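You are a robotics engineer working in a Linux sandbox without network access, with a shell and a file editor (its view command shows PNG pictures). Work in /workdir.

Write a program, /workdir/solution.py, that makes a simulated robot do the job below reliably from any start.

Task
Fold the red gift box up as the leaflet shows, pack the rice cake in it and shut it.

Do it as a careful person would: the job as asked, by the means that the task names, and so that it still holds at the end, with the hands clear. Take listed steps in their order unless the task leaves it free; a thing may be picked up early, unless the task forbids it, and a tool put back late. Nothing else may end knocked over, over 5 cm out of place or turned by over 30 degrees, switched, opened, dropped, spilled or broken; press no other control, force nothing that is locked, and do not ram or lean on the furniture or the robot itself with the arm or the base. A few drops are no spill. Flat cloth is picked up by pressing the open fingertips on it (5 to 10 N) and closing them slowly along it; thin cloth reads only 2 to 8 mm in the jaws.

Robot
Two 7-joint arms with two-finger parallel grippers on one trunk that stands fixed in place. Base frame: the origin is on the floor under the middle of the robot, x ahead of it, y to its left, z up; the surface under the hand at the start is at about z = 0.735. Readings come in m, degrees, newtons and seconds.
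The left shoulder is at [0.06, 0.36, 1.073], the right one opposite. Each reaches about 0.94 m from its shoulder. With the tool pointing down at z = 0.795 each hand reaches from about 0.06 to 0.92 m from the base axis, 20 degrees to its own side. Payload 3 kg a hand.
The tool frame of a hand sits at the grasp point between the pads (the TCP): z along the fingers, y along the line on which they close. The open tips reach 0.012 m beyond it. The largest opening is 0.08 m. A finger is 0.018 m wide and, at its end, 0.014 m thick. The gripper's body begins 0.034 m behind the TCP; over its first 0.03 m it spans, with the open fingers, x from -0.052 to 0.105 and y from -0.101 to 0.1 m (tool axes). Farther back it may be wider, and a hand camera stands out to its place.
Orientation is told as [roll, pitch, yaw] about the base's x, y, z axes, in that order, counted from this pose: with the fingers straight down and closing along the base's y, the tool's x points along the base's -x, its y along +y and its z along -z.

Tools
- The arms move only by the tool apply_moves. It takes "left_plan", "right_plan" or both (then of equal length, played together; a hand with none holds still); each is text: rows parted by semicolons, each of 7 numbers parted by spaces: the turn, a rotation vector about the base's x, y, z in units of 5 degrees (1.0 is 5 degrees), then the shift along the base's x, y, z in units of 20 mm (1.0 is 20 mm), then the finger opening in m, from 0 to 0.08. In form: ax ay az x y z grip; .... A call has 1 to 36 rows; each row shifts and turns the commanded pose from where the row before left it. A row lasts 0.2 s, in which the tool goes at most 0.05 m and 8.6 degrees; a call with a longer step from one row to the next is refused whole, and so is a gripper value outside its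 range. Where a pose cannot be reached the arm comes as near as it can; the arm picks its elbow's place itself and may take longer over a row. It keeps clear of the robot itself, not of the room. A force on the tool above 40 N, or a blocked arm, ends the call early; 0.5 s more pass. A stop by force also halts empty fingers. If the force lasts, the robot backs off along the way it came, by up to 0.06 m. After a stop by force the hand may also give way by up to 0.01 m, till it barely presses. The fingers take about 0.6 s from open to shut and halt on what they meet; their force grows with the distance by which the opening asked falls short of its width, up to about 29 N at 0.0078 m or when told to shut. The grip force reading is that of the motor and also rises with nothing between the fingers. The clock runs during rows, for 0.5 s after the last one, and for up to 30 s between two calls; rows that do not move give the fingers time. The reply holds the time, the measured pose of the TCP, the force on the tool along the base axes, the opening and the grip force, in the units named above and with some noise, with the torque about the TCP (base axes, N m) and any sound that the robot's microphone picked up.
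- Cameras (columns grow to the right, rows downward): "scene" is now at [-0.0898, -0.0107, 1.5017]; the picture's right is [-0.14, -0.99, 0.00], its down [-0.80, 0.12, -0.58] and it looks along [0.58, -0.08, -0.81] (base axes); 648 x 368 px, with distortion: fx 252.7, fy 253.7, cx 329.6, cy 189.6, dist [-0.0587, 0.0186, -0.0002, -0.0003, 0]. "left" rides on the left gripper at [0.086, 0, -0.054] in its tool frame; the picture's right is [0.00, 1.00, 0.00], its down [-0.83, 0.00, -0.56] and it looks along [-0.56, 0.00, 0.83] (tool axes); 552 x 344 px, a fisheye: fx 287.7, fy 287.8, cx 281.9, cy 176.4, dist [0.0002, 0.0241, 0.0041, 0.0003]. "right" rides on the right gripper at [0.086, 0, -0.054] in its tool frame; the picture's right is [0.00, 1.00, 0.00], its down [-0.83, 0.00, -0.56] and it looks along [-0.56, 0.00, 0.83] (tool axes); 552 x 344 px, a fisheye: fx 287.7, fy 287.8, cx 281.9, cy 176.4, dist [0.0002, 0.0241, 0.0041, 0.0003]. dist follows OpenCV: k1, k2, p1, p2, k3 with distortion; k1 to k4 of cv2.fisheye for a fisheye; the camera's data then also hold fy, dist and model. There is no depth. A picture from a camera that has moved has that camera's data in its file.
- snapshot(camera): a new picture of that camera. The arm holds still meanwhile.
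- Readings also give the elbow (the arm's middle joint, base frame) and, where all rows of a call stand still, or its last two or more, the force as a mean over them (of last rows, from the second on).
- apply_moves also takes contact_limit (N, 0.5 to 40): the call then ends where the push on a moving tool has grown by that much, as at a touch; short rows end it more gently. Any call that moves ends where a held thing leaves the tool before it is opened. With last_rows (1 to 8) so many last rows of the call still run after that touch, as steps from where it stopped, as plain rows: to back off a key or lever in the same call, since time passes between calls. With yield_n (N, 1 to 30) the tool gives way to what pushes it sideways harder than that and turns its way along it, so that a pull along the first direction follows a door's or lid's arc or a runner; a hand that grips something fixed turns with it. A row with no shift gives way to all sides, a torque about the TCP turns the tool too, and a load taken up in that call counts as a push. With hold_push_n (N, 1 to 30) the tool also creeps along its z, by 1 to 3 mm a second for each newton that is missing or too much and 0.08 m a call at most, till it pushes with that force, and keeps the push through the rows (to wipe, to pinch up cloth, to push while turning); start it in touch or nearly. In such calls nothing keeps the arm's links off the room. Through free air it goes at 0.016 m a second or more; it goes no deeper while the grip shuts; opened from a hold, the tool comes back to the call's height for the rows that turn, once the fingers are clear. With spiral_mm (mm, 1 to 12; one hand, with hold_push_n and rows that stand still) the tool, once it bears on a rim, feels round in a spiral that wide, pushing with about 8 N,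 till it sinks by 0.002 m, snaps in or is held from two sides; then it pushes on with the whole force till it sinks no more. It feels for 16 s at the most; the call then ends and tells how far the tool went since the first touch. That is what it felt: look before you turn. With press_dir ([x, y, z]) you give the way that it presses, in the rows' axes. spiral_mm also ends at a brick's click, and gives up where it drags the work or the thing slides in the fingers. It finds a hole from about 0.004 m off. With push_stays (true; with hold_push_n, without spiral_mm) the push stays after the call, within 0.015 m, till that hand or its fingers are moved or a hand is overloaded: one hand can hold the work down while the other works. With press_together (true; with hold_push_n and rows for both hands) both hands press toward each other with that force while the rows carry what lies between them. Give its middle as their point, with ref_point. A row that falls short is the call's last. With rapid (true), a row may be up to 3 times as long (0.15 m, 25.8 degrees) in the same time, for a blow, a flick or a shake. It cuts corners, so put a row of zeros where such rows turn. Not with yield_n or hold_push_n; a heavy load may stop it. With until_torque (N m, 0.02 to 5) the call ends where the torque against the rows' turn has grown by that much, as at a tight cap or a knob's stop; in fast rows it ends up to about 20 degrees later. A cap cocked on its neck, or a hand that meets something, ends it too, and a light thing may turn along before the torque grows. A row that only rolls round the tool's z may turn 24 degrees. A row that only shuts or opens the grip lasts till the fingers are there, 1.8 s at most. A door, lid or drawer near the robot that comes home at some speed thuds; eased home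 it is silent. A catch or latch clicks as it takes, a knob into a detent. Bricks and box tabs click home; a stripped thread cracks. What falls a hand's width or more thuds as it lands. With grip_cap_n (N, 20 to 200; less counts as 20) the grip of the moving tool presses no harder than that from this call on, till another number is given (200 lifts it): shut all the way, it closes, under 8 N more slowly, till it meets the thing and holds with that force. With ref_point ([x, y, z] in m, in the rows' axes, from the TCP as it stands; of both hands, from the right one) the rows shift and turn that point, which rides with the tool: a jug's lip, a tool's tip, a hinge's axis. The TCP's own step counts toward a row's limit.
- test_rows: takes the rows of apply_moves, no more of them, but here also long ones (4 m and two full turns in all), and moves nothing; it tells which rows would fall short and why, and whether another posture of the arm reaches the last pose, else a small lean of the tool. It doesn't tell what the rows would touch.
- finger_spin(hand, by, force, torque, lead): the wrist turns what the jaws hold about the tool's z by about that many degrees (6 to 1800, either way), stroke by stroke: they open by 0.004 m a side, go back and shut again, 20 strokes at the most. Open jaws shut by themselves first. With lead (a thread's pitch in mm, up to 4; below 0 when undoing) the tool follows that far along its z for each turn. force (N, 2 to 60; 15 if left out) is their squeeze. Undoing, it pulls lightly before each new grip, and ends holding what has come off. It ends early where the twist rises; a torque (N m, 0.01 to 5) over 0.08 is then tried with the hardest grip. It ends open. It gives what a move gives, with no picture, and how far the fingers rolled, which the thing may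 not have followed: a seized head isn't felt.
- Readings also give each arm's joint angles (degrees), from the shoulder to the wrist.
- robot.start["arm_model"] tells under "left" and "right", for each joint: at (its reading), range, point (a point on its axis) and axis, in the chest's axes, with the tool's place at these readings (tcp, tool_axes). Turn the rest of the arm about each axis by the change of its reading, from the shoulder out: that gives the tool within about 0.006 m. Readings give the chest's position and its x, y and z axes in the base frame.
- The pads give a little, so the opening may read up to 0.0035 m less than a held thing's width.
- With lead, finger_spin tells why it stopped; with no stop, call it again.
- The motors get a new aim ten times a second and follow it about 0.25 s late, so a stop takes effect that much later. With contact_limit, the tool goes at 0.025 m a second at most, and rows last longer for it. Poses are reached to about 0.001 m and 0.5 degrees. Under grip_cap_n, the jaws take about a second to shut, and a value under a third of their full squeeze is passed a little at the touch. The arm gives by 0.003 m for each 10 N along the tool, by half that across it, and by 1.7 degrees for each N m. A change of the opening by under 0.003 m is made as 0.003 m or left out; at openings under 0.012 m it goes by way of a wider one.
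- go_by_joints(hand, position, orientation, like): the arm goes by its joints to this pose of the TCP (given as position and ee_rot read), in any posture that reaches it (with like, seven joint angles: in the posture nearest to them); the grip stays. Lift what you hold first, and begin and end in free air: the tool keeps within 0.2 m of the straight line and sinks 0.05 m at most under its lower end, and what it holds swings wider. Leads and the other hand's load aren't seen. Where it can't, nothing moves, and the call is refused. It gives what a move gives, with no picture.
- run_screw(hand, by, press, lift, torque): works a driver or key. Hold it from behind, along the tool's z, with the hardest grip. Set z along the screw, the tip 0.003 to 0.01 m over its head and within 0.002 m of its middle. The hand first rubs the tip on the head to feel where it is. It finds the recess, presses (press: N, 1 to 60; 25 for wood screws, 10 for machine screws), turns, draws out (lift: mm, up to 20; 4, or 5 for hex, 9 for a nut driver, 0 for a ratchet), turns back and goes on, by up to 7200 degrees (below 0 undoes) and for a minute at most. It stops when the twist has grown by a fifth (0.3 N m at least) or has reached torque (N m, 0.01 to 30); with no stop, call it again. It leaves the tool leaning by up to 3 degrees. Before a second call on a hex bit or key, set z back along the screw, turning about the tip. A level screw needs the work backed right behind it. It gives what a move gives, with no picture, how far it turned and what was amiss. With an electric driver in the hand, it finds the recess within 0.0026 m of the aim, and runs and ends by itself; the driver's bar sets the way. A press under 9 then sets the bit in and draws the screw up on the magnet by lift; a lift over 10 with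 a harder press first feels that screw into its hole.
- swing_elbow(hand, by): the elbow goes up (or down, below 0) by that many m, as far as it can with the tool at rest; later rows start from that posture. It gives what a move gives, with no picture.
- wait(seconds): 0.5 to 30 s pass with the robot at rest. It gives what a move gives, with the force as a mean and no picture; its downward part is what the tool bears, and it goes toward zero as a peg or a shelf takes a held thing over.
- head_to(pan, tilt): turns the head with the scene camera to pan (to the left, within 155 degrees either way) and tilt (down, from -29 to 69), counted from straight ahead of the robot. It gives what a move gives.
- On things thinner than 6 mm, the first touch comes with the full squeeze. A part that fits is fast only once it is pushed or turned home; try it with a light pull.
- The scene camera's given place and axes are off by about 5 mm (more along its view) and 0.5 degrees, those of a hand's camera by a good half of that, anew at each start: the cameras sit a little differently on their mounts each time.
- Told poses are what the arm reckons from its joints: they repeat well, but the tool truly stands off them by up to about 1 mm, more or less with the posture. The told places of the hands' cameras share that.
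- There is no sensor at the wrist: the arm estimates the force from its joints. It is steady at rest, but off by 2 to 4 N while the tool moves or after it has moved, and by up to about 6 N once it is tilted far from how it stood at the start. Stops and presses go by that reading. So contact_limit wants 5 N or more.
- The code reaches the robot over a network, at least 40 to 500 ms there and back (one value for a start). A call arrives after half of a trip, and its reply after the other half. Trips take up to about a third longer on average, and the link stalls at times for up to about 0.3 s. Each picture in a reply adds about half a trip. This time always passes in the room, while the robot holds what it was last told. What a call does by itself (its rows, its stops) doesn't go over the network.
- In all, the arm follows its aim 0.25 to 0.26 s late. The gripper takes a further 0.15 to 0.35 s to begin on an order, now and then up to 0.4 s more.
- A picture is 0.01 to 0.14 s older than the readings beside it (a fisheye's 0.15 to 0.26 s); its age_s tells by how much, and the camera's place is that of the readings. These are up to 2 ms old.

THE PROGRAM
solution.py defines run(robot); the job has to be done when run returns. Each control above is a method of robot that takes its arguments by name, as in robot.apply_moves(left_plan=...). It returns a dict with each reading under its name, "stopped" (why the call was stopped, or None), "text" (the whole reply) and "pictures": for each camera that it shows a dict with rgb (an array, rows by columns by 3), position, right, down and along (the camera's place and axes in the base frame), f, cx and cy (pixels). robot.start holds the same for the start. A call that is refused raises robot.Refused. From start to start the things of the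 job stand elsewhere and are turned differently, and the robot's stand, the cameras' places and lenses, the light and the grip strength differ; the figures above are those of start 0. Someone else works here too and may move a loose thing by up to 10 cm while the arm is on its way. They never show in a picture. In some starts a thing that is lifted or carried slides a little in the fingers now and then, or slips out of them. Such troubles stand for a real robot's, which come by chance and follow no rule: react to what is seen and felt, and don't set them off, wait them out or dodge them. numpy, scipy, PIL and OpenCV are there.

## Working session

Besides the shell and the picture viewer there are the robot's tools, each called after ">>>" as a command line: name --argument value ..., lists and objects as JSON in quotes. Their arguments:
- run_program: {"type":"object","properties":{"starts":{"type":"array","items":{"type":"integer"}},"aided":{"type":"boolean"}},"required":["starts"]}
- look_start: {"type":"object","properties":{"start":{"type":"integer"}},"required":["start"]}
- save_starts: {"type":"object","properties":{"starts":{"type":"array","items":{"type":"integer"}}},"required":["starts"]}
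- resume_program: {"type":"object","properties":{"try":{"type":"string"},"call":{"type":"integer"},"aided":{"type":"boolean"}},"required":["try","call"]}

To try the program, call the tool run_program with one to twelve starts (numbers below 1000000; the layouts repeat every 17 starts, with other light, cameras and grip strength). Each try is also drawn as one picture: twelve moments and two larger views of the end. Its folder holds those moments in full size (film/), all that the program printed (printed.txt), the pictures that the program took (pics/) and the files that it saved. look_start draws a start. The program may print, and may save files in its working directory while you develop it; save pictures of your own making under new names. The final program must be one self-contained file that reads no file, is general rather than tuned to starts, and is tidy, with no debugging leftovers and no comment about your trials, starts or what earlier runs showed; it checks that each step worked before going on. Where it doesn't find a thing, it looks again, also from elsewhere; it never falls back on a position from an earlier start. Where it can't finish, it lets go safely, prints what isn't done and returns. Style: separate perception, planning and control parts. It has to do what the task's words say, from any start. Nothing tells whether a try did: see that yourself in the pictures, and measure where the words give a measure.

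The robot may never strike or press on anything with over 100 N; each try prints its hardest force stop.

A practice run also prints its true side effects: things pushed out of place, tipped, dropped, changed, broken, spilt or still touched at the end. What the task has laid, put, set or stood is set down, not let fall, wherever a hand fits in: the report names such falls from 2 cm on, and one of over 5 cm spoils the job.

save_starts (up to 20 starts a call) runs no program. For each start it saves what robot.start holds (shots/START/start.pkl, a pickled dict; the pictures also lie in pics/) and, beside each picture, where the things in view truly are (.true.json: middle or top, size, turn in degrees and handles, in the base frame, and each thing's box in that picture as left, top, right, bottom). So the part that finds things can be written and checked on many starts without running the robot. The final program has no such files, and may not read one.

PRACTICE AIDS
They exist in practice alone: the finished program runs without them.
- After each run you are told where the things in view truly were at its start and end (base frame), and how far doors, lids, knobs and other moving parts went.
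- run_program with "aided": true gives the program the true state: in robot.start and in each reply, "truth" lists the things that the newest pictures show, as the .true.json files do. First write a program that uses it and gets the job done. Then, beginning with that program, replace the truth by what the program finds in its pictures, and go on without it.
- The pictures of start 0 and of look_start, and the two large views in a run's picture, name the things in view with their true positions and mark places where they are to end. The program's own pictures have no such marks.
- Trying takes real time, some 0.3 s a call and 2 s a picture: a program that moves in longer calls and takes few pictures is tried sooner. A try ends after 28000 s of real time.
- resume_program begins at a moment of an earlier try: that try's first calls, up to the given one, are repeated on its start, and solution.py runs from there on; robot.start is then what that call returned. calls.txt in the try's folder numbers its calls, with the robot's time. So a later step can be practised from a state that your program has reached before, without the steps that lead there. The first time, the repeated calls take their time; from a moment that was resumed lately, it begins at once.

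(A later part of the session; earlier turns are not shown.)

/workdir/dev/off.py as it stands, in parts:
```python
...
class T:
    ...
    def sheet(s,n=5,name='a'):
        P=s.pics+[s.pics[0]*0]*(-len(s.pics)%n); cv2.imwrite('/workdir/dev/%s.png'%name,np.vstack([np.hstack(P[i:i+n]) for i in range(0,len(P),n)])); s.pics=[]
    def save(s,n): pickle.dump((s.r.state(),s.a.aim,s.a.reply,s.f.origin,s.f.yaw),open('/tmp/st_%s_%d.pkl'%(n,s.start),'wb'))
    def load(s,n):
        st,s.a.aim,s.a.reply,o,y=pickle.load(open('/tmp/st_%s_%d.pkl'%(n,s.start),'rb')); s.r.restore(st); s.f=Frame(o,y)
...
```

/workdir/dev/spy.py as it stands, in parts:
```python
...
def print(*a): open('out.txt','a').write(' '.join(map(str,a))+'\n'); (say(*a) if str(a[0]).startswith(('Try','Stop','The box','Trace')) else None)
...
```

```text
truly, at the start (base frame, m): red gift box middle [0.42, -0.109, 0.745], turned -89.0 degrees; rice cake middle [0.524, 0.124, 0.765], turned -92.0 degrees; red gift box inside top [0.424, -0.109, 0.747], turned -89.0 degrees; red gift box right back ear middle [0.497, -0.222, 0.745], turned to 0.0 degrees (shut 90.0, open 0.0); red gift box right lid wing middle [0.572, -0.214, 0.745], turned to 0.0 degrees (shut 90.0, open 0.0); red gift box right outer wall middle [0.423, -0.237, 0.745], turned to 0.0 degrees (shut 90.0, open 0.0); red gift box right wall top middle [0.424, -0.27, 0.745], turned to -0.0 degrees (shut 90.0, open 0.0); red gift box right inner wall middle [0.425, -0.302, 0.745], turned to -0.0 degrees (shut 90.0, open 0.0); gift box leaflet middle [0.783, -0.1, 0.877], turned -89.0 degrees; red gift box back wall middle [0.496, -0.107, 0.745], turned to -0.0 degrees (shut 90.0, open 0.0); red gift box lid middle [0.57, -0.106, 0.745], turned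 to -0.0 degrees (shut 90.0, open 0.0); red gift box right front ear middle [0.348, -0.226, 0.745], turned to -0.0 degrees (shut 90.0, open 0.0); red gift box left lid wing middle [0.567, 0.003, 0.745], turned to 0.0 degrees (shut 90.0, open 0.0); gift box work board middle [0.605, -0.105, 0.739], turned -89.0 degrees; red gift box tuck flap middle [0.641, -0.104, 0.745], turned to -0.0 degrees (shut 90.0, open 0.0); red gift box front wall middle [0.344, -0.111, 0.745], turned to 0.0 degrees (shut 90.0, open 0.0)
truly, at the end (base frame, m): red gift box left wall top middle [0.469, -0.099, 0.805], turned to 87.3 degrees (shut 90.0, open 0.0); red gift box right wall top middle [0.472, -0.289, 0.805], turned to 88.8 degrees (shut 90.0, open 0.0); red gift box left outer wall middle [0.469, -0.096, 0.775], turned to 89.5 degrees (shut 90.0, open 0.0); red gift box right outer wall middle [0.472, -0.293, 0.775], turned to 89.5 degrees (shut 90.0, open 0.0); red gift box left inner wall middle [0.469, -0.103, 0.776], turned to 92.0 degrees (shut 90.0, open 0.0); red gift box right inner wall middle [0.472, -0.286, 0.776], turned to 90.5 degrees (shut 90.0, open 0.0); red gift box lid middle [0.472, -0.194, 0.803], turned to 91.5 degrees (shut 90.0, open 0.0); gift box work board middle [0.605, -0.105, 0.739], turned -89.0 degrees; red gift box front wall middle [0.424, -0.195, 0.775], turned to 89.6 degrees (shut 90.0, open 0.0); gift box leaflet middle [0.784, -0.1, 0.877], turned -89.0 degrees
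truly, parts that move: red gift box right back ear turns from 90 (shut) to 0 (open) degrees: 0 at the start, -0.2 to 89.9 on the way, 89.4 at the end; red gift box right lid wing turns from 90 (shut) to 0 (open) degrees: 0 at the start, -0.7 to 106.8 on the way, 88.9 at the end; red gift box right outer wall turns from 90 (shut) to 0 (open) degrees: 0 at the start, 0 to 90.4 on the way, 89.5 at the end; red gift box right wall top turns from 90 (shut) to 0 (open) degrees: -0 at the start, -0 to 92 on the way, 88.8 at the end; red gift box right inner wall turns from 90 (shut) to 0 (open) degrees: -0 at the start, -0 to 109.3 on the way, 90.5 at the end; red gift box back wall turns from 90 (shut) to 0 (open) degrees: -0 at the start, -0 to 97.9 on the way, 89.7 at the end; red gift box lid turns from 90 (shut) to 0 (open) degrees: -0 at the start, -51.7 to 91.5 on the way, 91.5 at the end; red gift box right front ear turns from 90 (shut) to 0 (open) degrees: -0 at the start, -0 to 89.9 on the way, 89.4 at the end
The box is folded, packed and shut.

start 745: the program ran to its end; ended at 527 s after 253 calls; force stops 0; side effects: none; picture: runs/110_start745/film.png
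truly, at the start (base frame, m): red gift box middle [0.383, -0.075, 0.745], turned -89.0 degrees; rice cake middle [0.549, 0.181, 0.765], turned -161.0 degrees; red gift box inside top [0.387, -0.075, 0.747], turned -89.0 degrees; red gift box left lid wing middle [0.532, 0.035, 0.745], turned to 0.0 degrees (shut 90.0, open 0.0); red gift box left back ear middle [0.456, 0.041, 0.745], turned to 0.0 degrees (shut 90.0, open 0.0); red gift box left inner wall middle [0.381, 0.118, 0.745], turned to -0.0 degrees (shut 90.0, open 0.0); red gift box left wall top middle [0.381, 0.086, 0.745], turned to -0.0 degrees (shut 90.0, open 0.0); red gift box right back ear middle [0.458, -0.189, 0.745], turned to 0.0 degrees (shut 90.0, open 0.0); red gift box left outer wall middle [0.381, 0.053, 0.745], turned to 0.0 degrees (shut 90.0, open 0.0); red gift box right lid wing middle [0.534, -0.181, 0.745], turned to 0.0 degrees (shut 90.0, open 0.0); red gift box right inner wall middle [0.385, -0.267, 0.745], turned to -0.0 degrees (shut 90.0, open 0.0); red gift box right wall top middle [0.384, -0.235, 0.745], turned to -0.0 degrees (shut 90.0, open 0.0); red gift box right outer wall middle [0.384, -0.203, 0.745], turned to 0.0 degrees (shut 90.0, open 0.0); red gift box lid middle [0.533, -0.073, 0.745], turned to -0.0 degrees (shut 90.0, open 0.0); red gift box tuck flap middle [0.604, -0.072, 0.745], turned to -0.0 degrees (shut 90.0, open 0.0); gift box work board middle [0.568, -0.073, 0.739], turned -89.0 degrees
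truly, at the end (base frame, m): red gift box left wall top middle [0.465, -0.068, 0.804], turned to 89.0 degrees (shut 90.0, open 0.0); red gift box right wall top middle [0.469, -0.259, 0.805], turned to 87.1 degrees (shut 90.0, open 0.0); red gift box left outer wall middle [0.465, -0.065, 0.775], turned to 89.5 degrees (shut 90.0, open 0.0); red gift box right outer wall middle [0.469, -0.262, 0.775], turned to 89.5 degrees (shut 90.0, open 0.0); red gift box left inner wall middle [0.465, -0.072, 0.776], turned to 90.3 degrees (shut 90.0, open 0.0); red gift box right inner wall middle [0.469, -0.255, 0.776], turned to 92.2 degrees (shut 90.0, open 0.0); gift box work board middle [0.568, -0.073, 0.739], turned -89.0 degrees; red gift box lid middle [0.468, -0.163, 0.803], turned to 91.5 degrees (shut 90.0, open 0.0); red gift box front wall middle [0.42, -0.164, 0.775], turned to 89.6 degrees (shut 90.0, open 0.0); gift box leaflet middle [0.747, -0.071, 0.877], turned -89.0 degrees
truly, parts that move: red gift box left lid wing turns from 90 (shut) to 0 (open) degrees: 0 at the start, 0 to 110.7 on the way, 88.9 at the end; red gift box left back ear turns from 90 (shut) to 0 (open) degrees: 0 at the start, 0 to 90.8 on the way, 89.4 at the end; red gift box left inner wall turns from 90 (shut) to 0 (open) degrees: -0 at the start, -0 to 100.6 on the way, 90.3 at the end; red gift box left wall top turns from 90 (shut) to 0 (open) degrees: -0 at the start, -0.3 to 98.1 on the way, 89 at the end; red gift box right back ear turns from 90 (shut) to 0 (open) degrees: 0 at the start, -0.1 to 90 on the way, 89.4 at the end; red gift box left outer wall turns from 90 (shut) to 0 (open) degrees: 0 at the start, 0 to 90.5 on the way, 89.5 at the end; red gift box right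 lid wing turns from 90 (shut) to 0 (open) degrees: 0 at the start, -0.8 to 106.7 on the way, 88.9 at the end; red gift box right inner wall turns from 90 (shut) to 0 (open) degrees: -0 at the start, -0 to 109.7 on the way, 92.2 at the end
The box is folded, packed and shut.

start 746: the program ran to its end; ended at 484 s after 260 calls; force stops 0; side effects: none; picture: runs/110_start746/film.png
truly, at the start (base frame, m): red gift box middle [0.364, -0.133, 0.745], turned -88.0 degrees; rice cake middle [0.507, 0.112, 0.765], turned 130.0 degrees; red gift box inside top [0.368, -0.133, 0.747], turned -88.0 degrees; red gift box right lid wing middle [0.517, -0.236, 0.745], turned to 0.0 degrees (shut 90.0, open 0.0); red gift box right back ear middle [0.442, -0.245, 0.745], turned to 0.0 degrees (shut 90.0, open 0.0); red gift box right inner wall middle [0.37, -0.325, 0.745], turned to -0.0 degrees (shut 90.0, open 0.0); red gift box right wall top middle [0.369, -0.294, 0.745], turned to -0.0 degrees (shut 90.0, open 0.0); red gift box right outer wall middle [0.368, -0.261, 0.745], turned to 0.0 degrees (shut 90.0, open 0.0); red gift box left lid wing middle [0.51, -0.02, 0.745], turned to 0.0 degrees (shut 90.0, open 0.0); red gift box lid middle [0.514, -0.128, 0.745], turned to -0.0 degrees (shut 90.0, open 0.0); red gift box left inner wall middle [0.358, 0.06, 0.745], turned to -0.0 degrees (shut 90.0, open 0.0); red gift box back wall middle [0.44, -0.13, 0.745], turned to -0.0 degrees (shut 90.0, open 0.0); red gift box left back ear middle [0.434, -0.015, 0.745], turned to 0.0 degrees (shut 90.0, open 0.0); red gift box right front ear middle [0.293, -0.25, 0.745], turned to -0.0 degrees (shut 90.0, open 0.0); gift box work board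 middle [0.548, -0.127, 0.739], turned -88.0 degrees; red gift box left wall top middle [0.359, 0.028, 0.745], turned to -0.0 degrees (shut 90.0, open 0.0)
truly, at the end (base frame, m): red gift box right wall top middle [0.447, -0.293, 0.805], turned to 88.0 degrees (shut 90.0, open 0.0); red gift box left wall top middle [0.442, -0.103, 0.805], turned to 85.4 degrees (shut 90.0, open 0.0); red gift box right outer wall middle [0.447, -0.297, 0.775], turned to 89.5 degrees (shut 90.0, open 0.0); red gift box left outer wall middle [0.442, -0.1, 0.775], turned to 89.5 degrees (shut 90.0, open 0.0); red gift box right inner wall middle [0.447, -0.289, 0.776], turned to 91.3 degrees (shut 90.0, open 0.0); red gift box left inner wall middle [0.442, -0.107, 0.776], turned to 93.9 degrees (shut 90.0, open 0.0); red gift box lid middle [0.446, -0.198, 0.803], turned to 91.5 degrees (shut 90.0, open 0.0); gift box work board middle [0.549, -0.127, 0.739], turned -88.0 degrees; red gift box front wall middle [0.398, -0.199, 0.775], turned to 89.6 degrees (shut 90.0, open 0.0); gift box leaflet middle [0.727, -0.121, 0.877], turned -88.0 degrees
truly, parts that move: red gift box right lid wing turns from 90 (shut) to 0 (open) degrees: 0 at the start, -1 to 106.2 on the way, 88.9 at the end; red gift box right back ear turns from 90 (shut) to 0 (open) degrees: 0 at the start, -0.1 to 90 on the way, 89.4 at the end; red gift box right inner wall turns from 90 (shut) to 0 (open) degrees: -0 at the start, -0 to 109.5 on the way, 91.3 at the end; red gift box right wall top turns from 90 (shut) to 0 (open) degrees: -0 at the start, -0 to 92.1 on the way, 88 at the end; red gift box right outer wall turns from 90 (shut) to 0 (open) degrees: 0 at the start, 0 to 90.5 on the way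, 89.5 at the end; red gift box left lid wing turns from 90 (shut) to 0 (open) degrees: 0 at the start, 0 to 111.7 on the way, 88.9 at the end; red gift box lid turns from 90 (shut) to 0 (open) degrees: -0 at the start, -51.5 to 91.5 on the way, 91.5 at the end; red gift box left inner wall turns from 90 (shut) to 0 (open) degrees: -0 at the start, -0 to 107.7 on the way, 93.9 at the end
The box is folded, packed and shut.

start 747: the program ran to its end; ended at 471 s after 250 calls; force stops 0; side effects: none; picture: runs/110_start747/film.png
truly, at the start (base frame, m): red gift box middle [0.476, -0.072, 0.745], turned -87.0 degrees; rice cake middle [0.621, 0.244, 0.761], turned -33.0 degrees; red gift box inside top [0.48, -0.071, 0.747], turned -87.0 degrees; red gift box left inner wall middle [0.467, 0.121, 0.745], turned to -0.0 degrees (shut 90.0, open 0.0); red gift box left wall top middle [0.469, 0.089, 0.745], turned to -0.0 degrees (shut 90.0, open 0.0); red gift box left outer wall middle [0.47, 0.056, 0.745], turned to -0.0 degrees (shut 90.0, open 0.0); red gift box left back ear middle [0.545, 0.047, 0.745], turned to 0.0 degrees (shut 90.0, open 0.0); red gift box left lid wing middle [0.621, 0.044, 0.745], turned to 0.0 degrees (shut 90.0, open 0.0); red gift box right wall top middle [0.484, -0.232, 0.745], turned to -0.0 degrees (shut 90.0, open 0.0); red gift box right outer wall middle [0.482, -0.199, 0.745], turned to -0.0 degrees (shut 90.0, open 0.0); red gift box right inner wall middle [0.485, -0.264, 0.745], turned to -0.0 degrees (shut 90.0, open 0.0); red gift box left front ear middle [0.396, 0.04, 0.745], turned to -0.0 degrees (shut 90.0, open 0.0); red gift box right back ear middle [0.556, -0.183, 0.745],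 turned to 0.0 degrees (shut 90.0, open 0.0); red gift box right front ear middle [0.407, -0.19, 0.745], turned to -0.0 degrees (shut 90.0, open 0.0); red gift box right lid wing middle [0.631, -0.173, 0.745], turned to 0.0 degrees (shut 90.0, open 0.0); red gift box back wall middle [0.552, -0.068, 0.745], turned to -0.0 degrees (shut 90.0, open 0.0)
truly, at the end (base frame, m): red gift box right wall top middle [0.466, -0.253, 0.805], turned to 88.6 degrees (shut 90.0, open 0.0); red gift box left wall top middle [0.459, -0.063, 0.805], turned to 85.2 degrees (shut 90.0, open 0.0); red gift box right outer wall middle [0.466, -0.257, 0.775], turned to 89.5 degrees (shut 90.0, open 0.0); red gift box left outer wall middle [0.459, -0.06, 0.775], turned to 89.5 degrees (shut 90.0, open 0.0); red gift box right inner wall middle [0.466, -0.25, 0.776], turned to 90.7 degrees (shut 90.0, open 0.0); red gift box left inner wall middle [0.459, -0.067, 0.776], turned to 94.0 degrees (shut 90.0, open 0.0); red gift box lid middle [0.463, -0.158, 0.802], turned to 91.5 degrees (shut 90.0, open 0.0); red gift box front wall middle [0.416, -0.16, 0.775], turned to 89.4 degrees (shut 90.0, open 0.0); gift box work board middle [0.661, -0.063, 0.739], turned -87.0 degrees; gift box leaflet middle [0.84, -0.054, 0.877], turned -87.0 degrees
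truly, parts that move: red gift box left inner wall turns from 90 (shut) to 0 (open) degrees: -0 at the start, -0 to 107.8 on the way, 94 at the end; red gift box left wall top turns from 90 (shut) to 0 (open) degrees: -0 at the start, -0.3 to 98.1 on the way, 85.2 at the end; red gift box left outer wall turns from 90 (shut) to 0 (open) degrees: -0 at the start, -0 to 90.5 on the way, 89.5 at the end; red gift box left back ear turns from 90 (shut) to 0 (open) degrees: 0 at the start, 0 to 92.8 on the way, 89.4 at the end; red gift box left lid wing turns from 90 (shut) to 0 (open) degrees: 0 at the start, 0 to 111.2 on the way, 89 at the end; red gift box right wall top turns from 90 (shut) to 0 (open) degrees: -0 at the start, -0 to 92.1 on the way, 88.6 at the end; red gift box right outer wall turns from 90 (shut) to 0 (open) degrees: -0 at the start, -0 to 90.4 on the way, 89.5 at the end; red gift box right inner wall turns from 90 (shut) to 0 (open) degrees: -0 at the start, -0 to 109.5 on the way, 90.7 at the end
The box is folded, packed and shut.

start 748: the program ran to its end; ended at 497 s after 266 calls; force stops 0; side effects: none; picture: runs/110_start748/film.png
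truly, at the start (base frame, m): red gift box middle [0.386, -0.191, 0.745], turned -89.0 degrees; rice cake middle [0.488, 0.083, 0.765], turned -3.0 degrees; red gift box inside top [0.39, -0.191, 0.747], turned -89.0 degrees; red gift box right lid wing middle [0.538, -0.297, 0.745], turned to 0.0 degrees (shut 90.0, open 0.0); red gift box right back ear middle [0.462, -0.305, 0.745], turned to 0.0 degrees (shut 90.0, open 0.0); red gift box right inner wall middle [0.39, -0.384, 0.745], turned to -0.0 degrees (shut 90.0, open 0.0); red gift box right wall top middle [0.389, -0.352, 0.745], turned to -0.0 degrees (shut 90.0, open 0.0); red gift box right outer wall middle [0.388, -0.319, 0.745], turned to 0.0 degrees (shut 90.0, open 0.0); red gift box lid middle [0.536, -0.188, 0.745], turned to -0.0 degrees (shut 90.0, open 0.0); red gift box back wall middle [0.462, -0.19, 0.745], turned to -0.0 degrees (shut 90.0, open 0.0); gift box work board middle [0.571, -0.188, 0.739], turned -89.0 degrees; red gift box left lid wing middle [0.534, -0.08, 0.745], turned to 0.0 degrees (shut 90.0, open 0.0); red gift box tuck flap middle [0.607, -0.187, 0.745], turned to -0.0 degrees (shut 90.0, open 0.0); red gift box left inner wall middle [0.382, 0.001, 0.745], turned to -0.0 degrees (shut 90.0, open 0.0); red gift box left back ear middle [0.458, -0.075, 0.745], turned to 0.0 degrees (shut 90.0, open 0.0); red gift box right front ear middle [0.314, -0.308, 0.745], turned to -0.0 degrees (shut 90.0, open 0.0)
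truly, at the end (base frame, m): red gift box right wall top middle [0.45, -0.348, 0.805], turned to 84.2 degrees (shut 90.0, open 0.0); red gift box left wall top middle [0.44, -0.158, 0.805], turned to 88.7 degrees (shut 90.0, open 0.0); red gift box right outer wall middle [0.45, -0.352, 0.775], turned to 89.5 degrees (shut 90.0, open 0.0); red gift box left outer wall middle [0.44, -0.155, 0.775], turned to 89.5 degrees (shut 90.0, open 0.0); red gift box right inner wall middle [0.45, -0.344, 0.776], turned to 95.1 degrees (shut 90.0, open 0.0); red gift box left inner wall middle [0.44, -0.162, 0.776], turned to 90.6 degrees (shut 90.0, open 0.0); red gift box lid middle [0.446, -0.253, 0.803], turned to 91.5 degrees (shut 90.0, open 0.0); red gift box front wall middle [0.398, -0.256, 0.775], turned to 89.6 degrees (shut 90.0, open 0.0); gift box work board middle [0.571, -0.188, 0.739], turned -89.0 degrees; gift box leaflet middle [0.75, -0.184, 0.877], turned -89.0 degrees
truly, parts that move: red gift box right lid wing turns from 90 (shut) to 0 (open) degrees: 0 at the start, -0.9 to 112.5 on the way, 88.9 at the end; red gift box right back ear turns from 90 (shut) to 0 (open) degrees: 0 at the start, -0.1 to 90 on the way, 89.4 at the end; red gift box right inner wall turns from 90 (shut) to 0 (open) degrees: -0 at the start, -0.1 to 108.5 on the way, 95.1 at the end; red gift box right wall top turns from 90 (shut) to 0 (open) degrees: -0 at the start, -0 to 92.1 on the way, 84.2 at the end; red gift box right outer wall turns from 90 (shut) to 0 (open) degrees: 0 at the start, 0 to 90.4 on the way, 89.5 at the end; red gift box lid turns from 90 (shut) to 0 (open) degrees: -0 at the start, -51.5 to 91.5 on the way, 91.5 at the end; red gift box back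 wall turns from 90 (shut) to 0 (open) degrees: -0 at the start, -0 to 97.5 on the way, 89.8 at the end; red gift box left lid wing turns from 90 (shut) to 0 (open) degrees: 0 at the start, 0 to 107.4 on the way, 88.9 at the end
Trying to fold the right double wall: it has not worked yet.
The box is folded, packed and shut.

start 749: the program ran to its end; ended at 443 s after 249 calls; force stops 0; side effects: none; picture: runs/110_start749/film.png
truly, at the start (base frame, m): red gift box middle [0.425, -0.085, 0.745], turned -91.0 degrees; rice cake middle [0.563, 0.227, 0.761], turned 50.0 degrees; red gift box inside top [0.429, -0.085, 0.747], turned -91.0 degrees; red gift box left inner wall middle [0.427, 0.108, 0.745], turned to -0.0 degrees (shut 90.0, open 0.0); red gift box right lid wing middle [0.574, -0.195, 0.745], turned to 0.0 degrees (shut 90.0, open 0.0); red gift box left wall top middle [0.427, 0.076, 0.745], turned to -0.0 degrees (shut 90.0, open 0.0); red gift box right back ear middle [0.499, -0.201, 0.745], turned to 0.0 degrees (shut 90.0, open 0.0); red gift box left back ear middle [0.501, 0.029, 0.745], turned to 0.0 degrees (shut 90.0, open 0.0); red gift box left outer wall middle [0.427, 0.043, 0.745], turned to 0.0 degrees (shut 90.0, open 0.0); red gift box left lid wing middle [0.576, 0.022, 0.745], turned to 0.0 degrees (shut 90.0, open 0.0); red gift box right wall top middle [0.424, -0.246, 0.745], turned to -0.0 degrees (shut 90.0, open 0.0); red gift box right inner wall middle [0.423, -0.278, 0.745], turned to -0.0 degrees (shut 90.0, open 0.0); red gift box right outer wall middle [0.424, -0.213, 0.745], turned to 0.0 degrees (shut 90.0, open 0.0); red gift box lid middle [0.576, -0.086, 0.745], turned to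 -0.0 degrees (shut 90.0, open 0.0); red gift box left front ear middle [0.352, 0.031, 0.745], turned to -0.0 degrees (shut 90.0, open 0.0); red gift box back wall middle [0.501, -0.086, 0.745], turned to -0.0 degrees (shut 90.0, open 0.0)
truly, at the end (base frame, m): red gift box right wall top middle [0.459, -0.254, 0.805], turned to 85.0 degrees (shut 90.0, open 0.0); red gift box left wall top middle [0.467, -0.064, 0.805], turned to 82.0 degrees (shut 90.0, open 0.0); red gift box right outer wall middle [0.459, -0.258, 0.775], turned to 89.5 degrees (shut 90.0, open 0.0); red gift box left outer wall middle [0.467, -0.061, 0.775], turned to 89.6 degrees (shut 90.0, open 0.0); red gift box left lid wing middle [0.469, -0.072, 0.782], turned to 88.9 degrees (shut 90.0, open 0.0); red gift box right inner wall middle [0.459, -0.25, 0.776], turned to 94.3 degrees (shut 90.0, open 0.0); red gift box left inner wall middle [0.466, -0.068, 0.777], turned to 97.2 degrees (shut 90.0, open 0.0); red gift box lid middle [0.464, -0.159, 0.803], turned to 91.5 degrees (shut 90.0, open 0.0); gift box work board middle [0.611, -0.087, 0.739], turned -91.0 degrees; red gift box tuck flap middle [0.419, -0.157, 0.776], turned to 88.0 degrees (shut 90.0, open 0.0); red gift box front wall middle [0.416, -0.157, 0.775], turned to 89.5 degrees (shut 90.0, open 0.0); gift box leaflet middle [0.789, -0.089, 0.877], turned -91.0 degrees
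truly, parts that move: red gift box left inner wall turns from 90 (shut) to 0 (open) degrees: -0 at the start, -0 to 109.5 on the way, 97.2 at the end; red gift box right lid wing turns from 90 (shut) to 0 (open) degrees: 0 at the start, -0.5 to 104.8 on the way, 88.9 at the end; red gift box left wall top turns from 90 (shut) to 0 (open) degrees: -0 at the start, -0.3 to 98 on the way, 82 at the end; red gift box right back ear turns from 90 (shut) to 0 (open) degrees: 0 at the start, -0.2 to 90 on the way, 89.4 at the end; red gift box left back ear turns from 90 (shut) to 0 (open) degrees: 0 at the start, 0 to 91.7 on the way, 89.4 at the end; red gift box left outer wall turns from 90 (shut) to 0 (open) degrees: 0 at the start, 0 to 90.6 on the way, 89.6 at the end; red gift box left lid wing turns from 90 (shut) to 0 (open) degrees: 0 at the start, 0 to 114 on the way, 88.9 at the end; red gift box right wall top turns from 90 (shut) to 0 (open) degrees: -0 at the start, -0 to 92.4 on the way, 85 at the end
The box is folded, packed and shut.
```

```bash
cd /workdir; cmp solution.py dev/solution_v11.py && cat > dev/mont3.py <<'E'
"""mont3.py out.png runs...: per try, the cake held over the box, the cake in the box, and the end"""
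import json,glob,os,sys,numpy as np
from PIL import Image,ImageDraw
C=np.array([[0,1,0],[-.83,0,-.56],[-.56,0,.83]]).T
runs=sys.argv[2:]; W,H=212,150; sheet=Image.new('RGB',(W*6,H*((len(runs)+1)//2)))
for i,run in enumerate(runs):
    P=[]
    for f in sorted(glob.glob(run+'/pics/*_right.json')):
        d=json.load(open(f)); d=d.get('camera',d); T=np.array([d['right'],d['down'],d['along']]).T@np.linalg.inv(C)
        P.append((f[:-5]+'.png',T))
    held=[k for k,(f,T) in enumerate(P) if T[0,0]>.85 and .38<T[0,2]<.5]
    calls=[l.split() for l in open(run+'/calls.txt') if l[0].isdigit()]
    if not held: print(run,'no held picture'); continue
    k=held[-1]
    for j,f in enumerate((P[k][0],P[k+1][0],P[-1][0])):
        im=Image.open(f).convert('RGB').crop((56,20,496,331)).resize((W,H),Image.LANCZOS); ImageDraw.Draw(im).text((2,2),run[-3:]+' '+('held','laid','end')[j],fill='yellow')
        sheet.paste(im,(W*(3*(i%2)+j),H*(i//2)))
    print(run[-3:],'carries:',len(held),end='; ')
sheet.save(sys.argv[1])
E
python3 dev/mont3.py /tmp/m110.png runs/110_start7*
```

```text
738 carries: 1; 739 carries: 1; 740 carries: 1; 741 carries: 1; 742 carries: 1; 743 carries: 1; 744 carries: 1; 745 carries: 1; 746 carries: 1; 747 carries: 1; 748 carries: 1; 749 carries: 1; 
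```

View /tmp/m110.png

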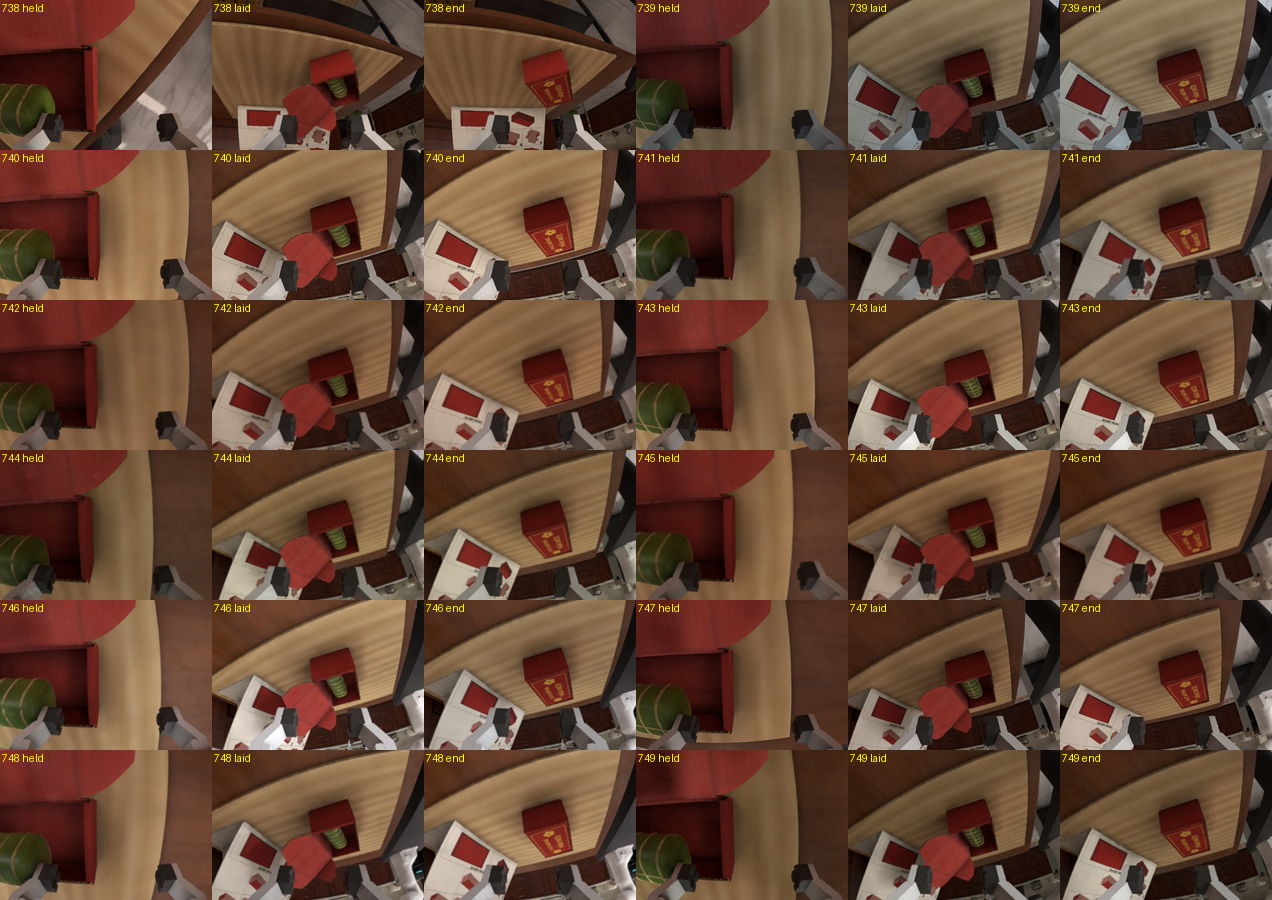

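```bash
cd /workdir && cmp solution.py dev/solution_v11.py && echo same && wc -l solution.py
```

```text
same
2176 solution.py
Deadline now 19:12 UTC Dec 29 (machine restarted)
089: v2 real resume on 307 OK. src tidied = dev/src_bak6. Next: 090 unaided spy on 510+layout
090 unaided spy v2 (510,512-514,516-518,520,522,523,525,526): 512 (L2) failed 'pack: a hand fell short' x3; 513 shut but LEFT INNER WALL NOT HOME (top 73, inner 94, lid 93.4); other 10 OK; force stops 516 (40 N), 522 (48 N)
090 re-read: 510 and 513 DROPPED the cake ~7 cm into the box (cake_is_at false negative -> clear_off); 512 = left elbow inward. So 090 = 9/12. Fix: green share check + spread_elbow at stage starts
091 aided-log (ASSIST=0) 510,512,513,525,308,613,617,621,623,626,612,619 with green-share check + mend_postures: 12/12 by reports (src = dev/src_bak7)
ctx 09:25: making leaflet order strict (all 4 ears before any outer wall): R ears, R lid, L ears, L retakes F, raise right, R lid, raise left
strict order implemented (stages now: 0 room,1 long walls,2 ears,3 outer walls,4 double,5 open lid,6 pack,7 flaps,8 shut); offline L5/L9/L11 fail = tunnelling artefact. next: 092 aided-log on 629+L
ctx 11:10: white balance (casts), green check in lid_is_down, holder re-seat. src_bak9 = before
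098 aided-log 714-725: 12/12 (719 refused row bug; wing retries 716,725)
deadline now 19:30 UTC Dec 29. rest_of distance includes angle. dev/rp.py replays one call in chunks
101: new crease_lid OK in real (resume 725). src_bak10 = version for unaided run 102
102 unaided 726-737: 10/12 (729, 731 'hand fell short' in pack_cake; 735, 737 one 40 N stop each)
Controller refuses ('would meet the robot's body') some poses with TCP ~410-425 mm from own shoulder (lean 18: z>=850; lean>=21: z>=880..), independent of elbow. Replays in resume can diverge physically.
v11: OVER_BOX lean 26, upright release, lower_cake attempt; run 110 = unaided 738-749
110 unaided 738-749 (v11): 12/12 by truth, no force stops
```

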